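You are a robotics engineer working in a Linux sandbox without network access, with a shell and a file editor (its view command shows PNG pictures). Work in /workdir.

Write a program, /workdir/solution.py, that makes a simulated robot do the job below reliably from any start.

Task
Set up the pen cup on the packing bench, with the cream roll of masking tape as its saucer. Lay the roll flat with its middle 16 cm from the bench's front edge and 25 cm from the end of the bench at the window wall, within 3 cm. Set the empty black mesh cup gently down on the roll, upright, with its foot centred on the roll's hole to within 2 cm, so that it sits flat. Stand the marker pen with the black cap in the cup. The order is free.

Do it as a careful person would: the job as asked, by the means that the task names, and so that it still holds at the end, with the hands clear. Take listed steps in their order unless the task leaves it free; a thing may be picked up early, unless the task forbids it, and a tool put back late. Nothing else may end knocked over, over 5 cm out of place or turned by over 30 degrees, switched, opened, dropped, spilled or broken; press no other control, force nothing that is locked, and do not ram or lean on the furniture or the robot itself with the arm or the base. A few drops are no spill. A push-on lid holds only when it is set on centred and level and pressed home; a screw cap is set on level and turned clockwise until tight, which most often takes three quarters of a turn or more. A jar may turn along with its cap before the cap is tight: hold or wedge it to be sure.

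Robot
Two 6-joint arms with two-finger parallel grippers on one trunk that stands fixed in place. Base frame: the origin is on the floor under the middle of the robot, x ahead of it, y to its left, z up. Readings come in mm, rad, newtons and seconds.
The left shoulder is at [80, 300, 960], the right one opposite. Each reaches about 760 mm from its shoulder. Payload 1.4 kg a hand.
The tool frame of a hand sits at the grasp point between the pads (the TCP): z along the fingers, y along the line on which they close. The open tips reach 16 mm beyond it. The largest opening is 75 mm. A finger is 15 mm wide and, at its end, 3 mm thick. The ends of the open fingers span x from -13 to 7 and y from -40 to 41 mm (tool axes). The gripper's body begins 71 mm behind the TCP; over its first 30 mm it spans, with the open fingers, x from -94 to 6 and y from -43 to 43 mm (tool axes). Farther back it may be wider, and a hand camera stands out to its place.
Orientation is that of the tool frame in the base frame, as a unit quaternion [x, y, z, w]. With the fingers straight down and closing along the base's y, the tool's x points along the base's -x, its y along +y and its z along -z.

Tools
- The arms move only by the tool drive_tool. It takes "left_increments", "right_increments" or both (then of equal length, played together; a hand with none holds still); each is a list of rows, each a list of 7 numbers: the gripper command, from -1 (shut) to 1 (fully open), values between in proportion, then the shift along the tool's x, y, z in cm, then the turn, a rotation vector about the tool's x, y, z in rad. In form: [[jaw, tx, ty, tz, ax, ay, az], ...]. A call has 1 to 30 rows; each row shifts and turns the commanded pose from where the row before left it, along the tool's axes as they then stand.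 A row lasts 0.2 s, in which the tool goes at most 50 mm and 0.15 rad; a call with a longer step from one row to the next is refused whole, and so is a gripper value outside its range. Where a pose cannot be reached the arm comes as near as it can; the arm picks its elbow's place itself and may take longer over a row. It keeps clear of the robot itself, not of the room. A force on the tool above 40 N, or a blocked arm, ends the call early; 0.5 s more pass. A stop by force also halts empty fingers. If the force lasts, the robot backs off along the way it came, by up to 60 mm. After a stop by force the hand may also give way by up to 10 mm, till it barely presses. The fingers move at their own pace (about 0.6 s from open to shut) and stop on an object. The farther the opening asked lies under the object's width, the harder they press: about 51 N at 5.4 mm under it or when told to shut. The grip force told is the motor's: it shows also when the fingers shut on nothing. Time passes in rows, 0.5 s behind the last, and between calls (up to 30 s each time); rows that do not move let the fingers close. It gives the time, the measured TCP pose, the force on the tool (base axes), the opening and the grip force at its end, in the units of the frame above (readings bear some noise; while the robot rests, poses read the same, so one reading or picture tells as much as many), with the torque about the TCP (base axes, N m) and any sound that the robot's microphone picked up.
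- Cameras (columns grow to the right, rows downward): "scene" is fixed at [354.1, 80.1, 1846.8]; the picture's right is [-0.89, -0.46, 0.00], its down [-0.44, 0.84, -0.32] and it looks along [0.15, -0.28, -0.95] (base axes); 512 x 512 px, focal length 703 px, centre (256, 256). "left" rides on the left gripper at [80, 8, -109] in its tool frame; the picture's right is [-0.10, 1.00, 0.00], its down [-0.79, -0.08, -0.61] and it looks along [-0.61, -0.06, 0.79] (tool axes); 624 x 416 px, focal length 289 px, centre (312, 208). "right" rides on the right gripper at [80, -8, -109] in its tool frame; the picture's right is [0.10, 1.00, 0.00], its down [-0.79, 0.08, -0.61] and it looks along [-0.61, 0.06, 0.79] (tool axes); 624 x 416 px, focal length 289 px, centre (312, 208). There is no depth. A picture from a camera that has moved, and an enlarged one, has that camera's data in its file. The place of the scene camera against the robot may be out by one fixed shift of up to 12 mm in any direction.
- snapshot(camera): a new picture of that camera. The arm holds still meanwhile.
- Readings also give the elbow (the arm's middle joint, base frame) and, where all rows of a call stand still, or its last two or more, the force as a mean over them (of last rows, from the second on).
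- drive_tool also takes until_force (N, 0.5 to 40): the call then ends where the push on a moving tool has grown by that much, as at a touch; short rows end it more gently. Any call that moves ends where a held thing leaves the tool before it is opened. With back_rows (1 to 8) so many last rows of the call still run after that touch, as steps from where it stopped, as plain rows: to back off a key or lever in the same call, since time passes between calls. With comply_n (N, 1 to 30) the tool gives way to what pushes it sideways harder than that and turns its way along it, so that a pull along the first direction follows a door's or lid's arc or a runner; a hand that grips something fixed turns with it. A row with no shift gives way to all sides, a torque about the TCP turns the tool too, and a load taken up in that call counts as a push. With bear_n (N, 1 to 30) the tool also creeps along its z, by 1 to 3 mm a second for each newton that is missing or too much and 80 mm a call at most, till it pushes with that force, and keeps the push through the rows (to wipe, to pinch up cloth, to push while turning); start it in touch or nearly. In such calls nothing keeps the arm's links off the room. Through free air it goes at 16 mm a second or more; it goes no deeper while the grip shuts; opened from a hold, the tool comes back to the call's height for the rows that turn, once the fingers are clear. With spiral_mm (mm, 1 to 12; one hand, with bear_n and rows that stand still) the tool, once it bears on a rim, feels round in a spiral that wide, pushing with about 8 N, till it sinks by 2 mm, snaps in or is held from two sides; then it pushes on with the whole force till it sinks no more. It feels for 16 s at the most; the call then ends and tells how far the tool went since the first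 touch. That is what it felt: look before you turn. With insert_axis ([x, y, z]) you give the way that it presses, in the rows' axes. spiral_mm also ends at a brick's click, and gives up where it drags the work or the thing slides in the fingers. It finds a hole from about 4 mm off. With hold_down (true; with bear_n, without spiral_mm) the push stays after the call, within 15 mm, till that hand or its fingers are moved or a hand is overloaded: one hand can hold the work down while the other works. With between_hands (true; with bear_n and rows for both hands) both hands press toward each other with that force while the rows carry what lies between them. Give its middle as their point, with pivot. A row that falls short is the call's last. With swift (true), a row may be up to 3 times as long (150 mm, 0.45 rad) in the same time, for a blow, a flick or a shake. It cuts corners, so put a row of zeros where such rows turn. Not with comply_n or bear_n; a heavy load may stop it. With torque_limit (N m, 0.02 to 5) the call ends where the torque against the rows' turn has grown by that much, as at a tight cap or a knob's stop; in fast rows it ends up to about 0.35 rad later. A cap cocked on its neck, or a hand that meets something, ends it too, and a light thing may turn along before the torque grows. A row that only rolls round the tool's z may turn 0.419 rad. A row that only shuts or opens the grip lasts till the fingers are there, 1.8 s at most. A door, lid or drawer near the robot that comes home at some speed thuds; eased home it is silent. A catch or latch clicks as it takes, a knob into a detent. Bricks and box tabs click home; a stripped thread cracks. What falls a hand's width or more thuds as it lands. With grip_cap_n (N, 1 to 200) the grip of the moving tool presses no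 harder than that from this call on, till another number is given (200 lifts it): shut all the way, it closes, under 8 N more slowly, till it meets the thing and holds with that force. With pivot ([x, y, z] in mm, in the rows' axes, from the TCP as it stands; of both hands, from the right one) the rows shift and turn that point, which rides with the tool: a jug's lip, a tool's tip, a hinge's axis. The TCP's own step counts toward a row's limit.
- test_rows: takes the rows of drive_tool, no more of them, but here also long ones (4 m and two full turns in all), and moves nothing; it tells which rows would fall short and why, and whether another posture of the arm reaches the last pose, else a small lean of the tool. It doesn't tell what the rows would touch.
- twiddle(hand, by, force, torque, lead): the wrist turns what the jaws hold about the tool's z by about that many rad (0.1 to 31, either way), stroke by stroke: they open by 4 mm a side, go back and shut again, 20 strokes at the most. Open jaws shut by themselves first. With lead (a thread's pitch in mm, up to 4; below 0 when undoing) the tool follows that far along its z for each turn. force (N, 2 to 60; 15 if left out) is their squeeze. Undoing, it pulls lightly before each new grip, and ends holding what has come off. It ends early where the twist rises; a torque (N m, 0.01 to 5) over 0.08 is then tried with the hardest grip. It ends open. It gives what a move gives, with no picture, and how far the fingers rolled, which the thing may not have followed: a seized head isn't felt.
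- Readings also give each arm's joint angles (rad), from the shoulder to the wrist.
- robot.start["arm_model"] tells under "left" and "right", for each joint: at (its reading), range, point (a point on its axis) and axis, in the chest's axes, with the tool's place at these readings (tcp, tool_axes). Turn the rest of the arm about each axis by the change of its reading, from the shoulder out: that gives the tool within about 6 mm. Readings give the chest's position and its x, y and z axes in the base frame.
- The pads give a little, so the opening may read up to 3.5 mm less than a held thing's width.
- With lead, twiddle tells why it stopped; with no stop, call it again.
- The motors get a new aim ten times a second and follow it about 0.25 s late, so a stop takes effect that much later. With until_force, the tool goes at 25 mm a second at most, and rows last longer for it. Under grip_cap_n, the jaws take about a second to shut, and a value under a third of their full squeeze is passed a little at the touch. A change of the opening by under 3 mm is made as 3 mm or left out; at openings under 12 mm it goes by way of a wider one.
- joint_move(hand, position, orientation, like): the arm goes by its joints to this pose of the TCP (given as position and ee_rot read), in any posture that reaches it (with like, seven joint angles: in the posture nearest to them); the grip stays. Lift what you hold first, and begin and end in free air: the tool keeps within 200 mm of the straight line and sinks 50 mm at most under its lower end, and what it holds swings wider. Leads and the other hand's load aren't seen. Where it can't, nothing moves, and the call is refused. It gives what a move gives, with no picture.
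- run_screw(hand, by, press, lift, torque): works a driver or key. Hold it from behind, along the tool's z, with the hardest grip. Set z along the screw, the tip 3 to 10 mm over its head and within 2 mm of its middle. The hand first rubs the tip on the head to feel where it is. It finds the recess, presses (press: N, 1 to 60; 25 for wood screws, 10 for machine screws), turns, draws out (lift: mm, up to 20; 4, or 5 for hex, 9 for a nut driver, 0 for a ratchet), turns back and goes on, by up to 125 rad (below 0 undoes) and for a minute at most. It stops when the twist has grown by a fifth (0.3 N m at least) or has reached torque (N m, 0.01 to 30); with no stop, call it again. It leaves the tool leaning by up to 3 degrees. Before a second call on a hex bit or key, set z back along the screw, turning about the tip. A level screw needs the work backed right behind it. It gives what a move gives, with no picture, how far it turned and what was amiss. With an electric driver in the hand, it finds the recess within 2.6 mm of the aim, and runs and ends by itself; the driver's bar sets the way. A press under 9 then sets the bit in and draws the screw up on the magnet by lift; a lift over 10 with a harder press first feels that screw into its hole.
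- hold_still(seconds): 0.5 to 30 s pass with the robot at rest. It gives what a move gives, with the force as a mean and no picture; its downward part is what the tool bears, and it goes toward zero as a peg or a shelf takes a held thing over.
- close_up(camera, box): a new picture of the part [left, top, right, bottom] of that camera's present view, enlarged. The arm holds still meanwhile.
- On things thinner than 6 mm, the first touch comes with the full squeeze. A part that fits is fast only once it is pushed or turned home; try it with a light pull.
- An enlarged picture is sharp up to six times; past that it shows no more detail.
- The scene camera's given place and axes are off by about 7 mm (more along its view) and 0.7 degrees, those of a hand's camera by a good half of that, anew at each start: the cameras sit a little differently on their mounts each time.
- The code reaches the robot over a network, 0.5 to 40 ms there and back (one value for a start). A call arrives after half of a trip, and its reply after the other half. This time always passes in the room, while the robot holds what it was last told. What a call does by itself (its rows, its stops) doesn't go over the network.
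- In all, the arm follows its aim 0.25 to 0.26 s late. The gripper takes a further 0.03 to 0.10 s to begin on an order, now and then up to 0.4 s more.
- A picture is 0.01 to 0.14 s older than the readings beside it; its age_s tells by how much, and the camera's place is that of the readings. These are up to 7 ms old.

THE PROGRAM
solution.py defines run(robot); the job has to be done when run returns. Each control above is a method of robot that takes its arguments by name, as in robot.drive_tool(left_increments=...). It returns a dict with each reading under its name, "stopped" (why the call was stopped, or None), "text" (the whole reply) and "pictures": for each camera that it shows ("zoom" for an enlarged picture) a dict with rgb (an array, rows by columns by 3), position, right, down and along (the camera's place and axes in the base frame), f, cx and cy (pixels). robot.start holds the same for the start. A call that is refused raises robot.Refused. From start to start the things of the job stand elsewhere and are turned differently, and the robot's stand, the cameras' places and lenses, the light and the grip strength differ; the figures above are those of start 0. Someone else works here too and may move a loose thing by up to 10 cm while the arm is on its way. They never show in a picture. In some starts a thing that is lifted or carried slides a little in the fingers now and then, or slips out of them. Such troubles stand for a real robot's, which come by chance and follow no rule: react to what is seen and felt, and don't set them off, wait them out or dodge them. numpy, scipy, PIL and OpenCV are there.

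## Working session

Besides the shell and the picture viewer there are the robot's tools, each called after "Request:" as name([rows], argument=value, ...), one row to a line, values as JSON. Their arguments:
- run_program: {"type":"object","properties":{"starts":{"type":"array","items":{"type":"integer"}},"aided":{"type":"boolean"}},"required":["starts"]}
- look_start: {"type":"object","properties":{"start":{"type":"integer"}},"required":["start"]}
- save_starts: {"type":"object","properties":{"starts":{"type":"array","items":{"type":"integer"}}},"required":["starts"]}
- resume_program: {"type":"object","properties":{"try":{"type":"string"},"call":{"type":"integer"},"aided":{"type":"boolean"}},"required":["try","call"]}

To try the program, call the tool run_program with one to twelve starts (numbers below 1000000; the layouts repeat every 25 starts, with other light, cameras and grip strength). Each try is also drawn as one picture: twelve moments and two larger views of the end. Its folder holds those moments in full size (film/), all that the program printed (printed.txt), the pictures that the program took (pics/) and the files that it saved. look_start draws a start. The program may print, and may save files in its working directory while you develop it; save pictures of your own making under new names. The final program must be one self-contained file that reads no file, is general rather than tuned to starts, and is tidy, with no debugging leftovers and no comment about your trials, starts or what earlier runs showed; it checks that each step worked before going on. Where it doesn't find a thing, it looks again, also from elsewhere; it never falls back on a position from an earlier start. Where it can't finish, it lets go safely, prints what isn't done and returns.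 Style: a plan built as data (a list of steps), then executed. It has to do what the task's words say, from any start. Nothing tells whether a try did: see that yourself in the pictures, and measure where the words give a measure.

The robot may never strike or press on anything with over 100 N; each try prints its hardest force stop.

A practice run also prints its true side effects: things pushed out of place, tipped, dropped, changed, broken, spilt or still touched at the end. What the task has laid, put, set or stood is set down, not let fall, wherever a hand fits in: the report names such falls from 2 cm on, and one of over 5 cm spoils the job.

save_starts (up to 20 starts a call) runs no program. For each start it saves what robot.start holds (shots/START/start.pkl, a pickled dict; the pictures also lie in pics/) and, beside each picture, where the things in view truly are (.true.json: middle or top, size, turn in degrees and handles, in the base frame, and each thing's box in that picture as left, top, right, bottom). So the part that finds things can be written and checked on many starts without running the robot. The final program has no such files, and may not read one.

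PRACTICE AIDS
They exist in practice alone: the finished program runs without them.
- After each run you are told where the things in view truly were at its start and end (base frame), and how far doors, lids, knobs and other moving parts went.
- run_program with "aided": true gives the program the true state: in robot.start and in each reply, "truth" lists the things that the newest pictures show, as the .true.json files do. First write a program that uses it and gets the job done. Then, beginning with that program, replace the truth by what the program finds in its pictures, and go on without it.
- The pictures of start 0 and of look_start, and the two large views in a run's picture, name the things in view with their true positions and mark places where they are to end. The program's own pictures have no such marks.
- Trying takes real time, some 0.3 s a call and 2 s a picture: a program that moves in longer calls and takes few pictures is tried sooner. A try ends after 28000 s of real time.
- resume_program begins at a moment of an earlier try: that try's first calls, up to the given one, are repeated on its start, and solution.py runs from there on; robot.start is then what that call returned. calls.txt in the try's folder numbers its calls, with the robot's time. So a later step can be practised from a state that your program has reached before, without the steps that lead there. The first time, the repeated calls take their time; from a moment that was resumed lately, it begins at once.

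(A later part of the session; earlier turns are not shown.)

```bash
                        self.things[hand.load.shape], hand.load = hand.held, None
                    hand.set_jaw(max(hand.opening, 30.0))
                    hand.reach(hand.pose.moved(HOVER * UP), 8.0, 6.0)
            except Trouble as trouble:
                hand.load = None
                print(trouble)

    # -- the steps

    def roll_spot(self):
        spot = self.bench.spot(FROM_FRONT, FROM_END)
        for shape in self.in_the_way():
            raise Trouble(f"the {shape.name} is in the roll's way")
        return spot

    def in_the_way(self):
        spot = self.bench.spot(FROM_FRONT, FROM_END)
        return [shape for shape in (PEN, CUP) if self.bench.gap(spot, self.things[shape]) < ROLL.radius + 4]

    def set_aside(self, shape):
        thing = self.things[shape]
        spots = self.bench.free_spots(shape, 75.0 if shape is PEN else 55.0)
        if not len(spots):
            raise Trouble(f"there is no room to put the {shape.name} aside")
        reach = np.linalg.norm(level(spots - self.right.base), axis=1)
        spot = spots[np.argmin(np.linalg.norm(spots - thing.middle, axis=1) + 3 * np.maximum(0, reach - 470))]
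        self.shift(shape, lambda: spot)

    def roll_lies(self):
        roll = self.things[ROLL]
        return roll.tilt < 0.07 and norm(level(roll.middle - self.bench.spot(FROM_FRONT, FROM_END))) < 18

    def lay_roll(self):
        roll = self.things[ROLL]
        covering = [shape for shape in (PEN, CUP) if self.bench.gap(roll.middle, self.things[shape]) < ROLL.radius - 8]
        blocking = [shape for shape in covering + self.in_the_way() if shape is CUP or not self.pen_stands]
        if blocking:
            self.set_aside(blocking[0])
        else:
            self.shift(ROLL, self.roll_spot)

    def cup_sits(self):
        cup = self.things[CUP]
        return cup.tilt < 0.07 and norm(cup.foot - self.things[ROLL].along(ROLL.length / 2)) < 10

    def set_cup(self):
        if not self.pen_stands and self.bench.gap(self.things[ROLL].middle, self.things[PEN]) < CUP.radius + 4:
            self.set_aside(PEN)
        else:
            self.shift(CUP, lambda: self.things[ROLL].along(ROLL.length / 2))

    def stand_pen(self):
        if self.choose(PEN, into(self.things[CUP]), self.hands, True)[0] is None:
            self.set_aside(PEN)
            return
        hand, _ = self.take(PEN, into(self.things[CUP]), to_stand=True)
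        self.recheck({CUP})
        placing = into(self.things[CUP])(hand.load, None)
        pose, cost = placing.best(self.bench, hand, PEN)
        if not np.isfinite(cost):
            raise Trouble("the pen can't be stood up as it is held")
        before = self.raised(hand, pose.moved(8 * UP - 100 * pose.heading), 18)
        self.travel(hand, before, 18, 14.0)
        self.check_load(hand)
        if not self.home_in(hand, CUP, 8.0, 28):
            raise Trouble("the cup is no longer on the roll")
        placing = into(self.things[CUP])(hand.load, None)
        pose, _ = placing.best(self.bench, hand, PEN, near=hand.pose)
        over = pose.moved((CUP.length + 18) * UP)
        hand.reach(Pose(level(hand.pose.at) + over.at[2] * UP, pose.axes), 5.0, 16.0)
        self.check_load(hand)
        pose, _ = into(self.things[CUP])(hand.load, None).best(self.bench, hand, PEN, near=hand.pose)
        hand.reach(pose.moved((CUP.length + 18) * UP), 3.0, 14.0)
        self.lower(hand, into(self.things[CUP])(hand.load, None))
        self.release(hand)


@dataclass
class Step:
    name: str
    done: Callable[[], bool]
    do: Callable[[], None]
    tries: int = 7


def run(robot):
    job = Job(robot)
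    plan = [
        Step("lay the roll at its place", job.roll_lies, job.lay_roll),
        Step("set the cup on the roll", job.cup_sits, job.set_cup),
        Step("stand the pen in the cup", lambda: job.pen_stands, job.stand_pen),
    ]
    left, blind = plan, 0
    while blind < 3:
        try:
            job.survey()
            left, blind = [step for step in plan if not step.done()], 0
            if not left or left[0].tries == 0:
                break
            left[0].tries -= 1
            print(left[0].name)
            left[0].do()
        except (Trouble, robot.Refused) as trouble:
            print(trouble)
            blind += 1
            job.make_safe()
    for step in left:
        print("not done:", step.name)
    if not left:
        print("all done")
E
cat > dev/hook.py <<'E'


# ======== development hook ========
import pickle as _pk, time as _tm, traceback as _tb
np.set_printoptions(precision=1,suppress=True,linewidth=220)
_T={}; _LOOKS=[]; _S={'t':0,'n':0,'npic':0,'job':None}
_NAME={'roll':'masking tape','cup':'pen pot','pen':'marker pen'}
def _tr():
    return ' '.join(f"{k}{[int(x) for x in _T[n]['centre']]}t{_T[n]['tilt']}" for k,n in _NAME.items() if n in _T)
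class _Proxy:
    def __init__(s,r): s._r=r; s.start=r.start; s.Refused=r.Refused; s._up(r.start)
    def _up(s,rep):
        for t in rep.get('truth',[]) or []: _T[t['name']]=t
        _S['t']=rep.get('t',_S['t'])
    def __getattr__(s,n):
        f=getattr(s._r,n)
        def g(**k):
            rep=f(**k); s._up(rep); _S['n']+=1
            if rep.get('stopped') or 'sound' in rep.get('text','').lower() or 'short' in rep.get('text',''): print('   !! call',_S['n'],rep.get('stopped'),[l for l in rep['text'].split('\n') if not l.startswith(('left_','right_','chest','t:')) and 'allow a turn' not in l])
            return rep
        return g
_vi=View.__init__
def _vinit(s,picture,wood=None):
    _vi(s,picture,wood); s._png=cv2.imencode('.png',picture['rgb'])[1]; s._pic={k:v for k,v in picture.items() if k!='rgb'}; s._id=_S['npic']; _S['npic']+=1; s._fits=[]; _S['view']=s
    _LOOKS.append(dict(png=s._png,pic=s._pic,wood=wood,fits=s._fits,truth={k:dict(_T[n]) for k,n in _NAME.items() if n in _T},call=_S['n'],tag=_S.get('tag')))
View.__init__=_vinit
def _rec(v,fit,guess=None):
    v._fits.append(dict(eye=v.eye,axes=v.axes,hidden=cv2.imencode('.png',v.hidden)[1],shape=fit.shape.name,middle=fit.middle,axis=fit.axis,q=fit.quality,share=fit.share,guess=None if guess is None else (guess.middle,guess.axis),tag=_S.get('tag')))
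_se=View.search
def _search(s,shape,*a,**k):
    _S['in']=True; f=_se(s,shape,*a,**k); _S['in']=False; _rec(s,f,_S.pop('guess',None))
    print(f"      v{s._id} search {shape.name} {f.middle} {f.axis.round(2).tolist()} q{f.quality:.2f} s{f.share:.2f}"); return f
View.search=_search
_sn=View.search_near
def _near(s,g,*a,**k): _S['guess']=g; return _sn(s,g,*a,**k)
View.search_near=_near
_rf=View.refine
def _refine(s,g,*a,**k):
    f=_rf(s,g,*a,**k)
    if not _S.get('in'): _rec(s,f,g); print(f"      v{s._id} refine {f.shape.name} d{f.middle-g.middle} q{f.quality:.2f} s{f.share:.2f}")
    return f
View.refine=_refine
def _wrap(cls,name,after):
    f=getattr(cls,name)
    def g(s,*a,**k):
        old=_S.get('tag')
        if cls is Job: _S['tag']=name
        try: r=f(s,*a,**k)
        finally: _S['tag']=old
        m=after(s,r,*a,**k)
        if m: print(f"   [{_S['n']} t{_S['t']:.0f}] {name}: {m}")
        return r
    setattr(cls,name,g)
_deg=lambda R:np.degrees(rotvec_of(R))
def _sv(s,r):
    m=f"corner {s.bench.corner[:2]} {np.degrees(np.arctan2(s.bench.ways[0][1],s.bench.ways[0][0])):.1f} dz {s.scene_shift[2]:.1f} "+' '.join(f"{t.shape.name} {s.bench.local(t.middle)} z{t.middle[2]:.0f} t{np.degrees(t.tilt):.0f}" for t in s.things.values())+f" stands {s.pen_stands} TRUE {_tr()}"
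    return m
_wrap(Job,'survey',_sv)
_wrap(Hand,'match',lambda s,r,seen,known:f"{s.name} {seen.shape.name} d{seen.middle-known.middle} {np.degrees(angle_between(seen.axis,known.axis)):.1f}deg bias {s.bias} twist {_deg(s.twist)} mounts {len(s.mounts)}")
_wrap(Hand,'sink',lambda s,r,pose,b:f"short {r if r is None else round(r,1)} miss {s.pose.at-pose.at} lag {s.read.at-s.aim.at}")
_wrap(Hand,'reach',lambda s,r,pose,*a,**k:f"miss {s.pose.at-pose.at} {_deg(s.pose.axes@pose.axes.T)} lag {s.read.at-s.aim.at}" if norm(s.pose.at-pose.at)>(a[0] if a else 2) else None)
_wrap(Hand,'set_jaw',lambda s,r,o:f"{o:.0f} -> {s.opening}" if o==0 else None)
_wrap(Job,'choose',lambda s,r,*a:None if r[0] is None else f"{r[0].name} tilt {np.degrees(r[1].tilt):.0f} turn {np.degrees(r[1].turn):.0f} side {r[1].side}")
_wrap(Job,'check_load',lambda s,r,h,*a:f"{h.load.middle} {h.load.axis.round(3).tolist()} tilt {np.degrees(h.held.tilt):.1f} z{h.held.middle[2]:.0f} open {h.opening} TRUE {_tr()}")
for _n in ('recheck','sight','release','make_safe'): _wrap(Job,_n,lambda *a:None)
_run=run
def run(robot):
    t0=_tm.process_time()
    try: _run(_Proxy(robot))
    except Exception: _tb.print_exc(); print(_tb.format_exc()); print('CRASH')
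    print('cpu',round(_tm.process_time()-t0,1),'calls',_S['n'],'pics',_S['npic'])
    _pk.dump(_LOOKS,open('looks.pkl','wb'))
E
cat > build.sh <<'E'
#!/bin/bash
cd /workdir; cat src/1_see.py src/2_hand.py src/3_bench.py src/4_job.py > dev/sol.py; cp dev/sol.py solution.py
if [ "$1" = dev ]; then cat dev/hook.py $2 >> solution.py; fi
python3 -c "import solution" && wc -l solution.py
E
chmod +x build.sh; ./build.sh dev; df -h /workdir | tail -1
cat > dev/t3.py <<'E'
import sys,time,pickle;sys.path.insert(0,'dev')
from sol import *; from lay import *
np.set_printoptions(precision=1,suppress=True,linewidth=200)
for i in range(40):
    d=pickle.load(open(f'shots/{i}/start.pkl','rb')); v=View(d['pictures']['scene']); T=truth(i)
    class R: start=d
    hs=[Hand(R,h) for h in ('left','right')]
    for h in hs: h.hide_from(v)
    c=find_corner(v); v.hidden[:]=0
    r=v.search(ROLL,*strewn(ROLL,np.array([640,-30,0]),330,(0,0),50000),shift=(10,10,.3),swing=.01)
    print(i,[len(h.mounts) for h in hs],None if c is None else ((r.middle-c[0])@c[1].T-(np.array(T['masking tape']['centre'][:2])-corner(i))),round(r.quality,2),end=' ; ' if i%2==0 else '\n')
E
python3 dev/t3.py
```

```text
1396 solution.py
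/dev/vda        252G  1.6G   80G   2% /
0 [1, 1] [-1.1 -2.9] 0.6 ; 1 [1, 0] [-0.4  0.1] 0.57
2 [1, 1] [-1.1 -3.1] 0.75 ; 3 [1, 1] [ 1.6 -0.1] 0.64
4 [1, 1] [ 0.7 -0.9] 0.72 ; 5 [1, 1] [-1.4 -1.6] 0.56
6 [1, 1] [-1.4 -1.5] 0.67 ; 7 [1, 1] [-2.  -3.1] 0.59
8 [1, 1] [-0.5 -1.5] 0.66 ; 9 [1, 1] [0.4 0. ] 0.46
10 [1, 1] [-1.6 -1.7] 0.53 ; 11 [1, 1] [-0.8 -1.7] 0.5
12 [1, 1] [ 0.5 -4.4] 0.45 ; 13 [1, 1] [-1.1 -0.9] 0.65
14 [1, 1] [ 0.1 -1. ] 0.68 ; 15 [1, 1] [1.7 0.7] 0.64
16 [1, 0] [-1.9 -3. ] 0.55 ; 17 [1, 1] [-0.8  0.8] 0.45
18 [1, 1] [-0.   2.5] 0.61 ; 19 [1, 1] [1.3 1.4] 0.56
20 [1, 1] [-1.4 -1.9] 0.63 ; 21 [1, 0] [-2.4 -4.6] 0.57
22 [1, 1] [-1.1 -0.8] 0.55 ; 23 [1, 1] [-0.4 -1.5] 0.75
24 [1, 1] [1.8 0.5] 0.51 ; 25 [1, 1] [ 0.3 -1.2] 0.68
26 [1, 0] [0.5 1.9] 0.75 ; 27 [1, 1] [-0.2 -0.6] 0.73
28 [1, 0] [-0.  -0.1] 0.56 ; 29 [1, 1] [2.4 2.3] 0.53
30 [1, 1] [-1.7 -0.4] 0.56 ; 31 [1, 1] [-0.2 -4.6] 0.54
32 [1, 1] [ 0.  -2.9] 0.69 ; 33 [1, 1] [ 0.6 -0. ] 0.65
34 [1, 1] [-1.1 -0.8] 0.6 ; 35 [1, 1] [ 1.  -1.7] 0.51
36 [1, 1] [-1.7 -1.5] 0.63 ; 37 [1, 1] [-1.9 -1.7] 0.6
38 [1, 1] [-0.4 -1.6] 0.63 ; 39 [1, 1] [ 1.5 -1.1] 0.78
```

```bash
cd /workdir; ls; cat build.sh; wc -l src/*.py dev/hook.py
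```

```text
build.sh
dev
pics
runs
shots
solution.py
src
start0
view
#!/bin/bash
cd /workdir; cat src/1_see.py src/2_hand.py src/3_bench.py src/4_job.py > dev/sol.py; cp dev/sol.py solution.py
if [ "$1" = dev ]; then cat dev/hook.py $2 >> solution.py; fi
python3 -c "import solution" && wc -l solution.py
  335 src/1_see.py
  255 src/2_hand.py
  234 src/3_bench.py
  500 src/4_job.py
   72 dev/hook.py
 1396 total
```

```bash
cd /workdir; cat src/1_see.py
```

```text
"""Lays the tape roll at its place on the bench, sets the mesh cup on it and stands the marker in the cup.

Things are found by fitting their outlines to the pictures. All places are kept as the scene camera sees
them; each hand learns from its own camera how its readings differ from that. Lengths are in mm.
"""
from dataclasses import dataclass
from typing import Callable

import cv2
import numpy as np
from scipy.spatial.transform import Rotation, Slerp

FROM_FRONT, FROM_END = 160.0, 250.0
BENCH_TOP, SLAB = 850.0, 28.0
UP = np.array([0.0, 0.0, 1.0])
DARK, BRIGHT, PALE = range(3)
RANDOM = np.random.default_rng(0)


class Trouble(Exception):
    """A step went otherwise than planned: the robot lets go, looks again and retries."""


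def unit(vector):
    vector = np.asarray(vector, float)
    return vector / np.maximum(np.linalg.norm(vector, axis=-1, keepdims=True), 1e-9)


def level(vector):
    return np.asarray(vector, float) * [1, 1, 0]


def norm(vector):
    return float(np.linalg.norm(vector))


def turn(rotvec):
    return Rotation.from_rotvec(rotvec).as_matrix()


def rotvec_of(matrix):
    return Rotation.from_matrix(matrix).as_rotvec()


def angle_between(a, b):
    return float(np.arctan2(norm(np.cross(a, b)), np.dot(a, b)))


def swing_onto(a, b):
    """The least turn that takes direction a to direction b."""
    return turn(unit(np.cross(a, b)) * angle_between(a, b))


# ---------------------------------------------------------------- the things and how they are seen

@dataclass(frozen=True)
class Shape:
    """A solid of revolution; heights count along its axis from its middle, and each edge names the cue that
    is high on its inner side."""
    name: str
    radius: float
    length: float
    corners: tuple  # radius, height, outer (1) or inner (-1) wall, upper (1) or lower (-1) face, cue
    marks: tuple    # radius, height, the face's normal, the way to the inner side (both radial, axial), cue
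    flanks: tuple   # radius, from height, to height, cue
    sure: float     # share of the outline that has to match


ROLL = Shape("roll", 56.0, 25.0,
             corners=((56, 12.5, 1, 1, PALE), (56, -12.5, 1, -1, PALE)),
             marks=((41, 12.5, (0, 1), (1, 0), BRIGHT),),
             flanks=((56, -11, 11, PALE),), sure=0.55)
CUP = Shape("cup", 40.0, 98.0,
            corners=((40, 49, 1, 1, DARK), (40, 42, 1, -1, DARK), (37.5, 49, -1, 1, DARK), (37.5, 42, -1, -1, DARK),
                     (39.7, -49, 1, -1, DARK), (39.7, -42, 1, 1, DARK)),
            marks=(),
            flanks=((38.5, -38, 39, DARK),), sure=0.5)
PEN = Shape("pen", 9.0, 135.0,
            corners=((7.5, 67.5, 1, 1, DARK), (8, -67.5, 1, -1, DARK)),
            marks=((8.5, 18.7, (1, 0), (0, -1), BRIGHT), (8.3, -59.5, (1, 0), (0, 1), BRIGHT)),
            flanks=((9, 23, 62, DARK), (8.3, -57, 16, PALE)), sure=0.7)


@dataclass
class Thing:
    """A shape at a place. The cup's axis points to its mouth, the pen's to its cap."""
    shape: Shape
    middle: np.ndarray
    axis: np.ndarray
    quality: float = 0.0
    share: float = 0.0

    def along(self, height):
        return self.middle + height * self.axis

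    @property
    def foot(self):
        return self.along(-np.sign(self.axis[2]) * self.shape.length / 2)

    @property
    def tilt(self):
        return angle_between(self.axis, UP)

    @property
    def top(self):
        return self.middle[2] + half_height(self.shape, self.axis)

    @property
    def sure(self):
        return self.quality >= self.shape.sure

    def skin(self):
        """Points on the circles round its ends and its middle."""
        first = unit(np.cross(self.axis, [0.3, 0.5, 0.1]))
        ring = turn(np.outer(np.arange(12) * np.pi / 6, self.axis)) @ first * self.shape.radius
        return np.concatenate([self.along(k * self.shape.length) + ring for k in (-0.5, 0, 0.5)])


def half_height(shape, axis):
    upright = np.minimum(np.abs(axis[..., 2]), 1)
    return upright * shape.length / 2 + np.sqrt(1 - upright ** 2) * shape.radius


def eye_frames(middle, axis, eye):
    """For things at these places, the rows (towards the eye, sideways, axis)."""
    out = eye - middle
    first = unit(out - np.sum(out * axis, -1, keepdims=True) * axis)
    return np.stack([first, np.cross(axis, first), axis], -2)


def outline(thing, eye):
    """The edge points that show, in the thing's eye frame, with their tangents, inward directions and cues."""
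    shape = thing.shape
    far, _, high = eye_frames(thing.middle, thing.axis, eye) @ (eye - thing.middle)
    parts = []

    def circle(radius, height, inward, cue, shows):
        angle = np.linspace(-np.pi, np.pi, int(np.clip(1.2 * radius, 16, 64)), endpoint=False) + 0.04
        out = np.c_[np.cos(angle), np.sin(angle), 0 * angle]
        out = out[shows(far * out[:, 0] - radius, high - height)]
        parts.append((radius * out + height * UP, np.cross(UP, out), inward[0] * out + inward[1] * UP,
                      np.full(len(out), cue)))

    for radius, height, wall, face, cue in shape.corners:
        circle(radius, height, (-wall, -face), cue, lambda a, b: (wall * a > 0) != (face * b > 0))
    for radius, height, normal, inward, cue in shape.marks:
        circle(radius, height, inward, cue, lambda a, b: normal[0] * a + normal[1] * b > 0.15 * np.hypot(a, b))
    for radius, low, top, cue in shape.flanks:
        if far > 1.5 * radius:
            heights = np.linspace(low, top, max(3, int((top - low) / 5)))[:, None]
            ones = np.ones_like(heights)
            for sign in (1, -1):
                out = np.array([radius / far, sign * np.sqrt(1 - (radius / far) ** 2), 0.0])
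                parts.append((radius * out + heights * UP, ones * UP, -ones * out, np.full(len(heights), cue)))
    points, tangents, inward, cues = (np.concatenate(column) for column in zip(*parts))
    keep = np.ones(len(points), bool)
    if shape is CUP and high > CUP.length / 2:
        # The black rim doesn't show against the cup's own black floor.
        viewpoint = np.array([far, 0, high])
        behind = viewpoint + (points - viewpoint) * ((high + 45) / (high - points[:, 2:]))
        keep = (points[:, 2] < -40) | (np.hypot(behind[:, 0], behind[:, 1]) > CUP.radius + 1.5)
    return points[keep], tangents[keep], inward[keep], cues[keep]


def robust_step(rows, offset, weight, prior, drift, scale):
    """A least-squares step that pays little heed to stray edges; prior and drift tie it to the first guess."""
    step = np.zeros(rows.shape[1])
    for width in (3 * scale, 2 * scale, scale, scale):
        w = weight / (1 + ((offset - rows @ step) / width) ** 2) ** 2
        step = np.linalg.solve(rows.T @ (rows * w[:, None]) + prior, rows.T @ (w * offset) - prior @ drift)
    return step


class View:
    """A picture with its camera, and maps of its colours relative to the bench's wood."""

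    def __init__(self, picture, wood=None):
        self.eye = np.array(picture["position"], float)
        self.axes = np.array([picture["right"], picture["down"], picture["along"]], float).T
        self.f = picture["f"]
        self.centre = np.array([picture["cx"], picture["cy"]]) - 0.5
        rgb = cv2.GaussianBlur(picture["rgb"].astype(np.float32), (0, 0), 0.6) + 8
        self.height, self.width = rgb.shape[:2]
        grey = rgb.mean(2)
        warm = np.log(rgb[..., 0] / rgb[..., 2])
        lit = grey > 0.7 * np.median(grey)
        woody = lit & (warm > max(0.2, np.percentile(warm[lit], 92) - 0.15))
        if wood is None or woody.mean() > 0.08:
            woody = woody if woody.any() else lit
            wood = np.median(warm[woody]), np.median(grey[woody])
        self.wood = wood
        self.warm = warm - wood[0]
        self.light = np.log(grey / wood[1])
        shade = np.sqrt(grey / wood[1])
        pale = np.clip(-self.warm / 0.4, -0.2, 1.3) * np.clip((self.light + 0.9) / 0.4, 0, 1)
        self.cues = np.stack([-shade / 0.4, shade / 0.25, pale]).astype(np.float32)
        self.hidden = np.zeros((self.height, self.width), np.uint8)

    def project(self, points):
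        local = (np.asarray(points, float) - self.eye) @ self.axes
        return local[..., :2] / np.maximum(local[..., 2:], 1.0) * self.f + self.centre

    def on_plane(self, pixels, height):
        rays = np.c_[(pixels - self.centre) / self.f, np.ones(len(pixels))] @ self.axes.T
        return self.eye + rays * ((height - self.eye[2]) / np.minimum(rays[:, 2:], -1e-3))

    def scale(self, point):
        """Pixels to the mm at this point."""
        return self.f / norm(point - self.eye)

    def index(self, pixels):
        x, y = np.moveaxis(np.round(pixels).astype(int), -1, 0)
        return np.clip(y, 0, self.height - 1), np.clip(x, 0, self.width - 1)

    def hide(self, points, margin=3):
        """Leaves what lies behind the convex hull of these points out of all fits."""
        hull = cv2.convexHull(np.clip(self.project(points), -4000, 4000).round().astype(np.int32))
        cv2.fillConvexPoly(self.hidden, hull, 1)
        cv2.polylines(self.hidden, [hull], True, 1, 2 * int(margin) + 1)

    def shows(self, pixels):
        y, x = self.index(pixels)
        return (x > 2) & (x < self.width - 3) & (y > 2) & (y < self.height - 3) & (self.hidden[y, x] == 0)

    def edge_frame(self, points, tangents, inward):
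        """The pixels of edge points, and the edges' outward normals in the picture."""
        pixels = self.project(points)
        normals = unit(self.project(points + 0.1 * tangents) - pixels)[..., ::-1] * [1, -1]
        wrong = np.sum(normals * (self.project(points + 0.1 * inward) - pixels), -1, keepdims=True) > 0
        return pixels, np.where(wrong, -normals, normals)

    def nearest_edges(self, pixels, normals, cues, reach):
        """The offset along each normal to the likeliest step down of its cue, and that step's size."""
        offsets = np.arange(-reach - 2, reach + 2.01, 0.5)
        profile = np.zeros((len(pixels), len(offsets)), np.float32)
        for aside in (-1.0, 0.0, 1.0):
            base = pixels + aside * normals[:, ::-1] * [1, -1]
            grid = (base[:, None] + offsets[None, :, None] * normals[:, None]).astype(np.float32)
            for cue in np.unique(cues):
                profile[cues == cue] += cv2.remap(self.cues[cue], grid[cues == cue], None, cv2.INTER_LINEAR,
                                                  borderMode=cv2.BORDER_REPLICATE) / 3
        step = (profile[:, :-6] + profile[:, 1:-5] - profile[:, 5:-1] - profile[:, 6:]) / 2
        before, here, after = step[:, :-2], step[:, 1:-1], step[:, 2:]
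        offsets = offsets[4:-4]
        merit = np.where((here >= before) & (here > after), np.minimum(here, 1), 0) * np.exp(-(offsets / reach) ** 2)
        best = np.arange(len(pixels)), merit.argmax(1)
        bend = np.minimum(before[best] + after[best] - 2 * here[best], -1e-6)
        fine = np.clip(0.25 * (before[best] - after[best]) / bend, -0.25, 0.25)
        return offsets[best[1]] + fine, np.where(merit[best] > 0, here[best], 0)

    def pull(self, points, tangents, inward, cues, reach):
        """For the edge points that show: the points, their offsets to the picture's edges, the weights of
        these, and how a shift of each point moves it across its edge. None if too few show."""
        pixels, normals = self.edge_frame(points, tangents, inward)
        seen = self.shows(pixels)
        if seen.sum() < 12:
            return None
        pixels, normals, points = pixels[seen], normals[seen], points[seen]
        offset, size = self.nearest_edges(pixels, normals, cues[seen], reach)
        depth = (points - self.eye) @ self.axes[:, 2]
        slope = np.c_[self.f * normals, -np.sum(normals * (pixels - self.centre), 1)] / depth[:, None] @ self.axes.T
        return points, offset, np.clip((size - 0.1) / 0.15, 0, 1), slope

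    def contrast(self, points, tangents, inward, cues, maps, gap):
        """For each set of edge points, how well the blurred cue maps fall across its edges."""
        pixels, normals = self.edge_frame(points, tangents, inward)
        inner, outer = (maps[(cues, *self.index(pixels + way * gap * normals))] for way in (-1, 1))
        return np.where(self.shows(pixels), np.clip(inner - outer, -0.3, 0.6), 0.1).mean(-1)

    def refine(self, guess, shift=10.0, swing=0.1):
        """Fits a thing's outline from a near guess; shift and swing (rad) say how far it is likely to be off."""
        thing = Thing(guess.shape, np.array(guess.middle, float), guess.axis)
        prior = np.diag(2.0 / np.r_[np.broadcast_to(shift, 3), np.broadcast_to(swing, 3)] ** 2)
        drift = np.zeros(6)
        scale = self.scale(thing.middle)
        widest = int(np.clip(4 * scale, 4, 10))
        for reach in (widest, widest, 4, 3, 2, 2):
            points, tangents, inward, cues = outline(thing, self.eye)
            frame = eye_frames(thing.middle, thing.axis, self.eye)
            pulled = self.pull(thing.middle + points @ frame, tangents @ frame, inward @ frame, cues, reach)
            if pulled is None:
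                return Thing(guess.shape, guess.middle, guess.axis)
            seen, offset, weight, slope = pulled
            rows = np.c_[slope, np.cross(seen - thing.middle, slope)]
            step = robust_step(rows, offset, weight, prior, drift, max(1.0, reach / 3))
            thing.middle, thing.axis, drift = thing.middle + step[:3], turn(step[3:]) @ thing.axis, drift + step
        thing.share = len(seen) / len(points)
        matched = np.abs(offset - rows @ step) < np.clip(0.6 * scale, 1.0, 1.8)
        thing.quality = float(np.mean(weight * matched)) * min(1.0, thing.share / 0.4)
        return thing

    def search(self, shape, middles, axes, shift=10.0, swing=0.1):
        """The best fit that starts from any of these many places."""
        if shape is PEN:
            pixels = self.project(middles - 5 * axes)
            white = self.shows(pixels) & (self.cues[PALE][self.index(pixels)] > 0.4)
            if white.any():
                middles, axes = middles[white], axes[white]
        sample = Thing(shape, middles.mean(0), axes[0])
        model = outline(sample, self.eye)
        gap = max(1.5, 3.2 * self.scale(sample.middle))
        maps = np.stack([cv2.GaussianBlur(cue, (0, 0), gap / 2) for cue in self.cues])
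        for size, keep in ((14, 6000), (48, 600), (len(model[0]), 600)):
            points, tangents, inward, cues = (column[np.linspace(0, len(column) - 1, size).astype(int)]
                                              for column in model)
            scores = []
            for k in range(0, len(middles), 4000):
                frames = eye_frames(middles[k:k + 4000], axes[k:k + 4000], self.eye)
                scores.append(self.contrast(middles[k:k + 4000, None] + points @ frames, tangents @ frames,
                                            inward @ frames, cues, maps, gap))
            order = np.argsort(-np.concatenate(scores))[:keep]
            middles, axes = middles[order], axes[order]
        fits = []
        while len(middles) and len(fits) < 10:
            fits.append(self.refine(Thing(shape, middles[0], axes[0]), shift, swing))
            apart = np.linalg.norm(middles - middles[0], axis=1) + 40 * np.linalg.norm(axes - axes[0], axis=1) > 7
            middles, axes = middles[apart], axes[apart]
        best = max(fits, key=lambda fit: fit.quality * fit.share ** 0.3)
        return max(best, self.refine(best, shift, swing), key=lambda fit: fit.quality)

    def search_near(self, guess, spread, swing=0.04, count=20000):
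        """The best fit about a guess that may be off by this spread along each base axis."""
        middles = guess.middle + RANDOM.normal(size=(count, 3)) * spread
        axes = unit(guess.axis + RANDOM.normal(size=(count, 3)) * swing)
        return self.search(guess.shape, middles, axes, swing=2 * swing)


def strewn(shape, centre, reach, tilts, count, lift=(0.0, 0.0)):
    """Random places on the bench within reach of a centre, with the axis tilted within a range (degrees)."""
    tilt, yaw = np.radians(RANDOM.uniform(*tilts, count)), RANDOM.uniform(0, 2 * np.pi, count)
    axes = np.c_[np.sin(tilt) * np.cos(yaw), np.sin(tilt) * np.sin(yaw), np.cos(tilt)]
    heights = BENCH_TOP + half_height(shape, axes) + RANDOM.uniform(*lift, count)
    return np.c_[centre[:2] + RANDOM.uniform(-reach, reach, (count, 2)), heights], axes
```

```bash
cd /workdir; cat src/2_hand.py
```

```text
# ---------------------------------------------------------------- the arms

UPPER_ARM, FOREARM, ELBOW_BEND, WRIST_LINK = 264.0, 252.1, 0.24, 74.0
WRIST = np.array([-44.0, 0.0, -166.5])
FULL_OPENING = 75.0
FINGER_TIP = np.array([[6, 0, 16], [6, 3, 16], [-6, 0, 16], [-6, 3, 16]], float)
FINGER_BLADE = np.array([[6, 7, -11], [-22, 6, -2], [6, 14, -27], [-40, 12, -25], [6, 21, -42], [6, 25, -58],
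                         [6, 0, -58], [-60, 18, -45], [-60, 0, -45], [-90, 22, -60], [-90, 0, -60]], float)
PALM = np.array([[x, y, z] for x in (8, -44, -94) for y in (-48, 0, 48) for z in (-62, -92)], float)
HOUSING = np.array([[x, y, z] for x, y in ((-10, 0), (-44, 34), (-44, -34), (-78, 0)) for z in (-125, -165, -205)]
                   + [[-135, 0, -165], [-135, 0, -205]], float)
CAMERA = np.array([[x, y, z] for x in (74, 108) for y in (-23, 23) for z in (-100, -136)] + [[35, 0, -128]], float)


@dataclass
class Pose:
    """The place and the axes (columns) of a tool, or of many."""
    at: np.ndarray
    axes: np.ndarray

    def __getitem__(self, index):
        return Pose(self.at[index], self.axes[index])

    def moved(self, shift):
        return Pose(self.at + shift, self.axes)

    def carry(self, points):
        """Points given in the tool's frame, in the base frame."""
        return self.at[..., None, :] + points @ np.swapaxes(self.axes, -1, -2)

    @property
    def heading(self):
        """The level direction in which the fingers lean, or would if they were raised."""
        return unit(np.cross(self.axes[..., 1], UP))


def line(start, end, share):
    return Pose(start.at + np.outer(share, end.at - start.at),
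                turn(np.outer(share, rotvec_of(end.axes @ start.axes.T))) @ start.axes)


def both_fingers(points, opening):
    points = points + [0, opening / 2, 0]
    return points, points * [1, -1, 1]


def finger_edges(opening):
    """The fingers' outline as the hand's camera sees it: points, tangents and inward directions."""
    strokes = (((6, 0.6, 14.4), (6, 1.9, 14.4), 3, (0, 0, -1)), ((6, 2.8, 12.4), (6, 7.2, -12.1), 10, (0, -1, 0)),
               ((6, 7.2, -12.1), (6, 20, -42.7), 10, (0, -1, 0)), ((-8, -0.3, 12.3), (-40, 1, -25.7), 12, (0, 1, 0)))
    points = np.concatenate([np.linspace(a, b, n) for a, b, n, _ in strokes])
    tangents = np.concatenate([np.tile(unit(np.subtract(b, a)), (n, 1)) for a, b, n, _ in strokes])
    inward = np.concatenate([np.tile(way, (n, 1)) for _, _, n, way in strokes])
    return (np.concatenate(both_fingers(points, opening)), np.concatenate(both_fingers(tangents, 0)),
            np.concatenate(both_fingers(inward, 0)))


class Hand:
    """One arm. Its poses are told in the scene camera's frame; aim and read are in the robot's own."""

    def __init__(self, robot, name):
        self.robot, self.name = robot, name
        self.side = 1 if name == "left" else -1
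        self.base = np.array(robot.start["chest position"]) + [60, 300 * self.side, 0]
        self.bias, self.twist, self.matched = np.zeros(3), np.eye(3), False
        self.mounts, self.wood = [], None
        self.jaw, self.load, self.parked = 1.0, None, False
        self.note(robot.start)
        self.aim = self.read
        self.make_view(robot.start["pictures"][name])

    def note(self, reply):
        self.read = Pose(np.array(reply[self.name + "_position"], float),
                         Rotation.from_quat(reply[self.name + "_ee_rot"]).as_matrix())
        self.opening = reply[self.name + "_opening"]
        self.elbow = np.array(reply[self.name + "_elbow"], float)

    @property
    def pose(self):
        return Pose(self.read.at - self.bias, self.read.axes @ self.twist)

    def as_read(self, pose):
        return Pose(pose.at + self.bias, pose.axes @ self.twist.T)

    def outward(self, point):
        return unit(level(point - self.base))

    def joint_slack(self, read):
        """How far poses keep from the arm's limits, in mm of reach or hundredths of a rad."""
        wrist = read.at + read.axes @ WRIST - self.base
        out = unit(level(wrist))
        x, z = read.axes[..., 0], read.axes[..., 2]
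        swing = np.arcsin(np.clip(np.sum(z * np.cross(UP, out), -1), -1, 1))
        pitch = np.arctan2(np.sum(z * out, -1), z[..., 2]) % (2 * np.pi)
        unrolled = np.cos(pitch)[..., None] * out - np.sin(pitch)[..., None] * UP
        roll = np.arctan2(np.sum(x * np.cross(z, unrolled), -1), np.sum(x * unrolled, -1))
        ahead = np.sum(wrist * out, -1) - 20 - WRIST_LINK * np.sin(pitch)
        above = wrist[..., 2] - WRIST_LINK * np.cos(pitch)
        stretch = np.hypot(ahead, above)
        fold = np.arccos(np.clip((stretch ** 2 - UPPER_ARM ** 2 - FOREARM ** 2) / (2 * UPPER_ARM * FOREARM), -1, 1))
        shoulder = np.arctan2(ahead, above) - np.arctan2(FOREARM * np.sin(fold), UPPER_ARM + FOREARM * np.cos(fold))
        angles = np.min([1.536 - np.abs(pitch - shoulder - fold - ELBOW_BEND), 1.536 - np.abs(swing),
                         2.059 - np.abs(roll), 2.7 - fold, shoulder + 0.75], 0)
        return np.minimum(UPPER_ARM + FOREARM - stretch, 100 * angles)

    def slack(self, pose):
        return self.joint_slack(self.as_read(pose))

    # -- moving

    def play(self, rows):
        reply = self.robot.drive_tool(**{self.name + "_increments": np.array(rows, float).tolist()})
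        self.note(reply)
        self.parked = False
        if reply["stopped"]:
            self.aim = self.read
            raise Trouble(f"the {self.name} hand was stopped: {reply['stopped']}")

    def drive(self, aims, pace):
        """Leads the aim through these poses (as read), easing in and out, at most pace mm a row."""
        places = np.array([self.aim.at, *aims.at])
        turns = Rotation.from_matrix([self.aim.axes, *aims.axes])
        effort = np.maximum(np.linalg.norm(np.diff(places, axis=0), axis=1) / pace,
                            (turns[1:] * turns[:-1].inv()).magnitude() / 0.11)
        clock = np.r_[0, np.cumsum(effort + 1e-6)]
        count = int(np.ceil(clock[-1])) + (2 if clock[-1] > 1.5 else 0)
        speeds = np.minimum(1, np.minimum(np.arange(1, count + 1), np.arange(count, 0, -1)) / 3)
        times = np.minimum(np.cumsum(speeds) / speeds.sum(), 1) * clock[-1]
        steps = Pose(np.transpose([np.interp(times, clock, column) for column in places.T]),
                     Slerp(clock, turns)(times).as_matrix())
        for _ in range(30):
            beyond = self.joint_slack(steps) < 1
            steps.at[beyond] -= unit(steps.at[beyond] + steps.axes[beyond] @ WRIST - self.base)
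        if beyond.any():
            raise Trouble(f"the {self.name} arm can't reach that far")
        for first in range(0, count, 30):
            rows = []
            for k in range(first, min(count, first + 30)):
                back = self.aim.axes.T
                rows.append([self.jaw, *(back @ (steps.at[k] - self.aim.at) / 10), *rotvec_of(back @ steps.axes[k])])
                self.aim = steps[k]
            self.play(rows)

    def follow(self, path, pace=30.0):
        self.drive(self.as_read(path), pace)

    def nudge(self, shift, swing=np.zeros(3), pace=8.0):
        self.drive(Pose(np.array([self.aim.at + shift]), np.array([turn(swing) @ self.aim.axes])), pace)

    def reach(self, pose, within=2.0, pace=10.0, tries=5):
        """Goes straight to a near pose, and trims the aim until the soft joints have really got there."""
        for attempt in range(tries):
            miss, swing = pose.at - self.pose.at, rotvec_of(pose.axes @ self.pose.axes.T)
            if norm(miss) < within and norm(swing) < 0.012 * within:
                return
            if attempt and norm(self.aim.at - self.read.at) > 24:
                break
            self.nudge(miss, swing, pace)
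        if norm(pose.at - self.pose.at) > within + 7:
            raise Trouble(f"the {self.name} hand doesn't get where it is sent")

    def sink(self, pose, beyond):
        """Comes down on a pose in short steps, and at most so far beyond it. Tells how far above the pose
        something held it up, or None."""
        sunk, lost = 0.0, []
        for _ in range(30):
            miss = pose.at - self.pose.at
            left = beyond - miss[2]
            if left < 0.7:
                return None
            step = float(np.clip(-miss[2] - 9, 3.5, 12)) if beyond else min(left, max(3.5, left - 6), 12)
            height = self.read.at[2]
            self.nudge(np.clip(0.6 * level(miss), -2, 2) - step * UP, pace=5.0)
            gone = height - self.read.at[2]
            if sunk > 3:
                lost.append(step - gone)
            sunk += gone
            if max(sum(lost[-2:]), sum(lost[-3:])) > 4.8 or self.read.at[2] - self.aim.at[2] > 24:
                self.nudge(4 * UP)
                return self.pose.at[2] - pose.at[2]
        raise Trouble(f"the {self.name} hand doesn't come down")

    def set_jaw(self, opening):
        self.jaw = 2 * opening / FULL_OPENING - 1
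        self.play([[self.jaw, 0, 0, 0, 0, 0, 0]] * 2)

    # -- what it is made of and what it holds

    def hull(self, opening=None):
        """Points of the hand in the tool's frame: the finger tips, and all the rest."""
        opening = self.opening if opening is None else opening
        return (np.concatenate(both_fingers(FINGER_TIP, opening)),
                np.concatenate([*both_fingers(FINGER_BLADE, opening), PALM, HOUSING, CAMERA]))

    def hold(self, thing):
        pose = self.pose
        self.load = Thing(thing.shape, pose.axes.T @ (thing.middle - pose.at), pose.axes.T @ thing.axis)

    @property
    def held(self):
        pose = self.pose
        return Thing(self.load.shape, pose.at + pose.axes @ self.load.middle, pose.axes @ self.load.axis)

    def hide_from(self, view):
        """Masks this arm in the scene camera's view."""
        pose = self.pose
        margin = (6 if self.matched else 25) * view.scale(pose.at)
        fingers = np.concatenate(both_fingers(np.r_[FINGER_TIP, FINGER_BLADE], self.opening))
        for part in (fingers, np.r_[PALM, HOUSING], CAMERA):
            view.hide(pose.carry(part), margin)
        wrist = pose.carry(WRIST[None])[0]
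        view.hide([wrist, wrist - WRIST_LINK * pose.axes[:, 2], self.elbow - self.bias], margin + 40 * view.scale(wrist))

    # -- its camera

    def look(self):
        return self.make_view(self.robot.snapshot(camera=self.name)["pictures"][self.name])

    def make_view(self, picture):
        view = View(picture, self.wood)
        self.wood = view.wood
        if len(self.mounts) < 5 and self.opening > 30 and self.load is None:
            self.find_mount(view)
        mount = np.median(self.mounts, 0) if self.mounts else np.zeros(3)
        pose, back = self.pose, self.read.axes.T
        view.eye = pose.at + pose.axes @ (back @ (view.eye - self.read.at) - mount)
        view.axes = pose.axes @ back @ view.axes
        for finger in both_fingers(np.r_[FINGER_TIP, FINGER_BLADE], self.opening):
            view.hide(pose.carry(finger))
        view.hide(pose.carry(np.r_[PALM, [[6, -45, -52], [6, 45, -52]]]))
        return view

    def find_mount(self, view):
        """Measures how the camera sits, from where its picture shows the open fingers."""
        points, tangents, inward = finger_edges(self.opening)
        points, tangents, inward = self.read.carry(points), tangents @ self.read.axes.T, inward @ self.read.axes.T
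        cues = np.full(len(points), DARK)
        shifts = RANDOM.normal(size=(5000, 3)) * 4.5
        maps = cv2.GaussianBlur(view.cues[DARK], (0, 0), 1.5)[None]
        shift = shifts[view.contrast(points + shifts[:, None], tangents, inward, cues, maps, 3).argmax()]
        for reach in (6, 4, 3, 2, 2):
            _, offset, weight, slope = view.pull(points + shift, tangents, inward, cues, reach)
            shift = shift + robust_step(slope, offset, weight, np.eye(3) / 30, shift, 1.0)
        if np.mean(weight * (np.abs(offset) < 1.2)) > 0.72:
            self.mounts.append(self.read.axes.T @ shift)

    def match(self, seen, known):
        """Corrects this arm's frame so that a thing seen by its camera falls where it is known to be."""
        pose = self.pose
        swing = swing_onto(seen.axis, known.axis)
        self.bias = self.bias + pose.at + swing @ (seen.middle - pose.at) - known.middle
        self.twist = self.read.axes.T @ swing @ pose.axes
        self.matched = True
```

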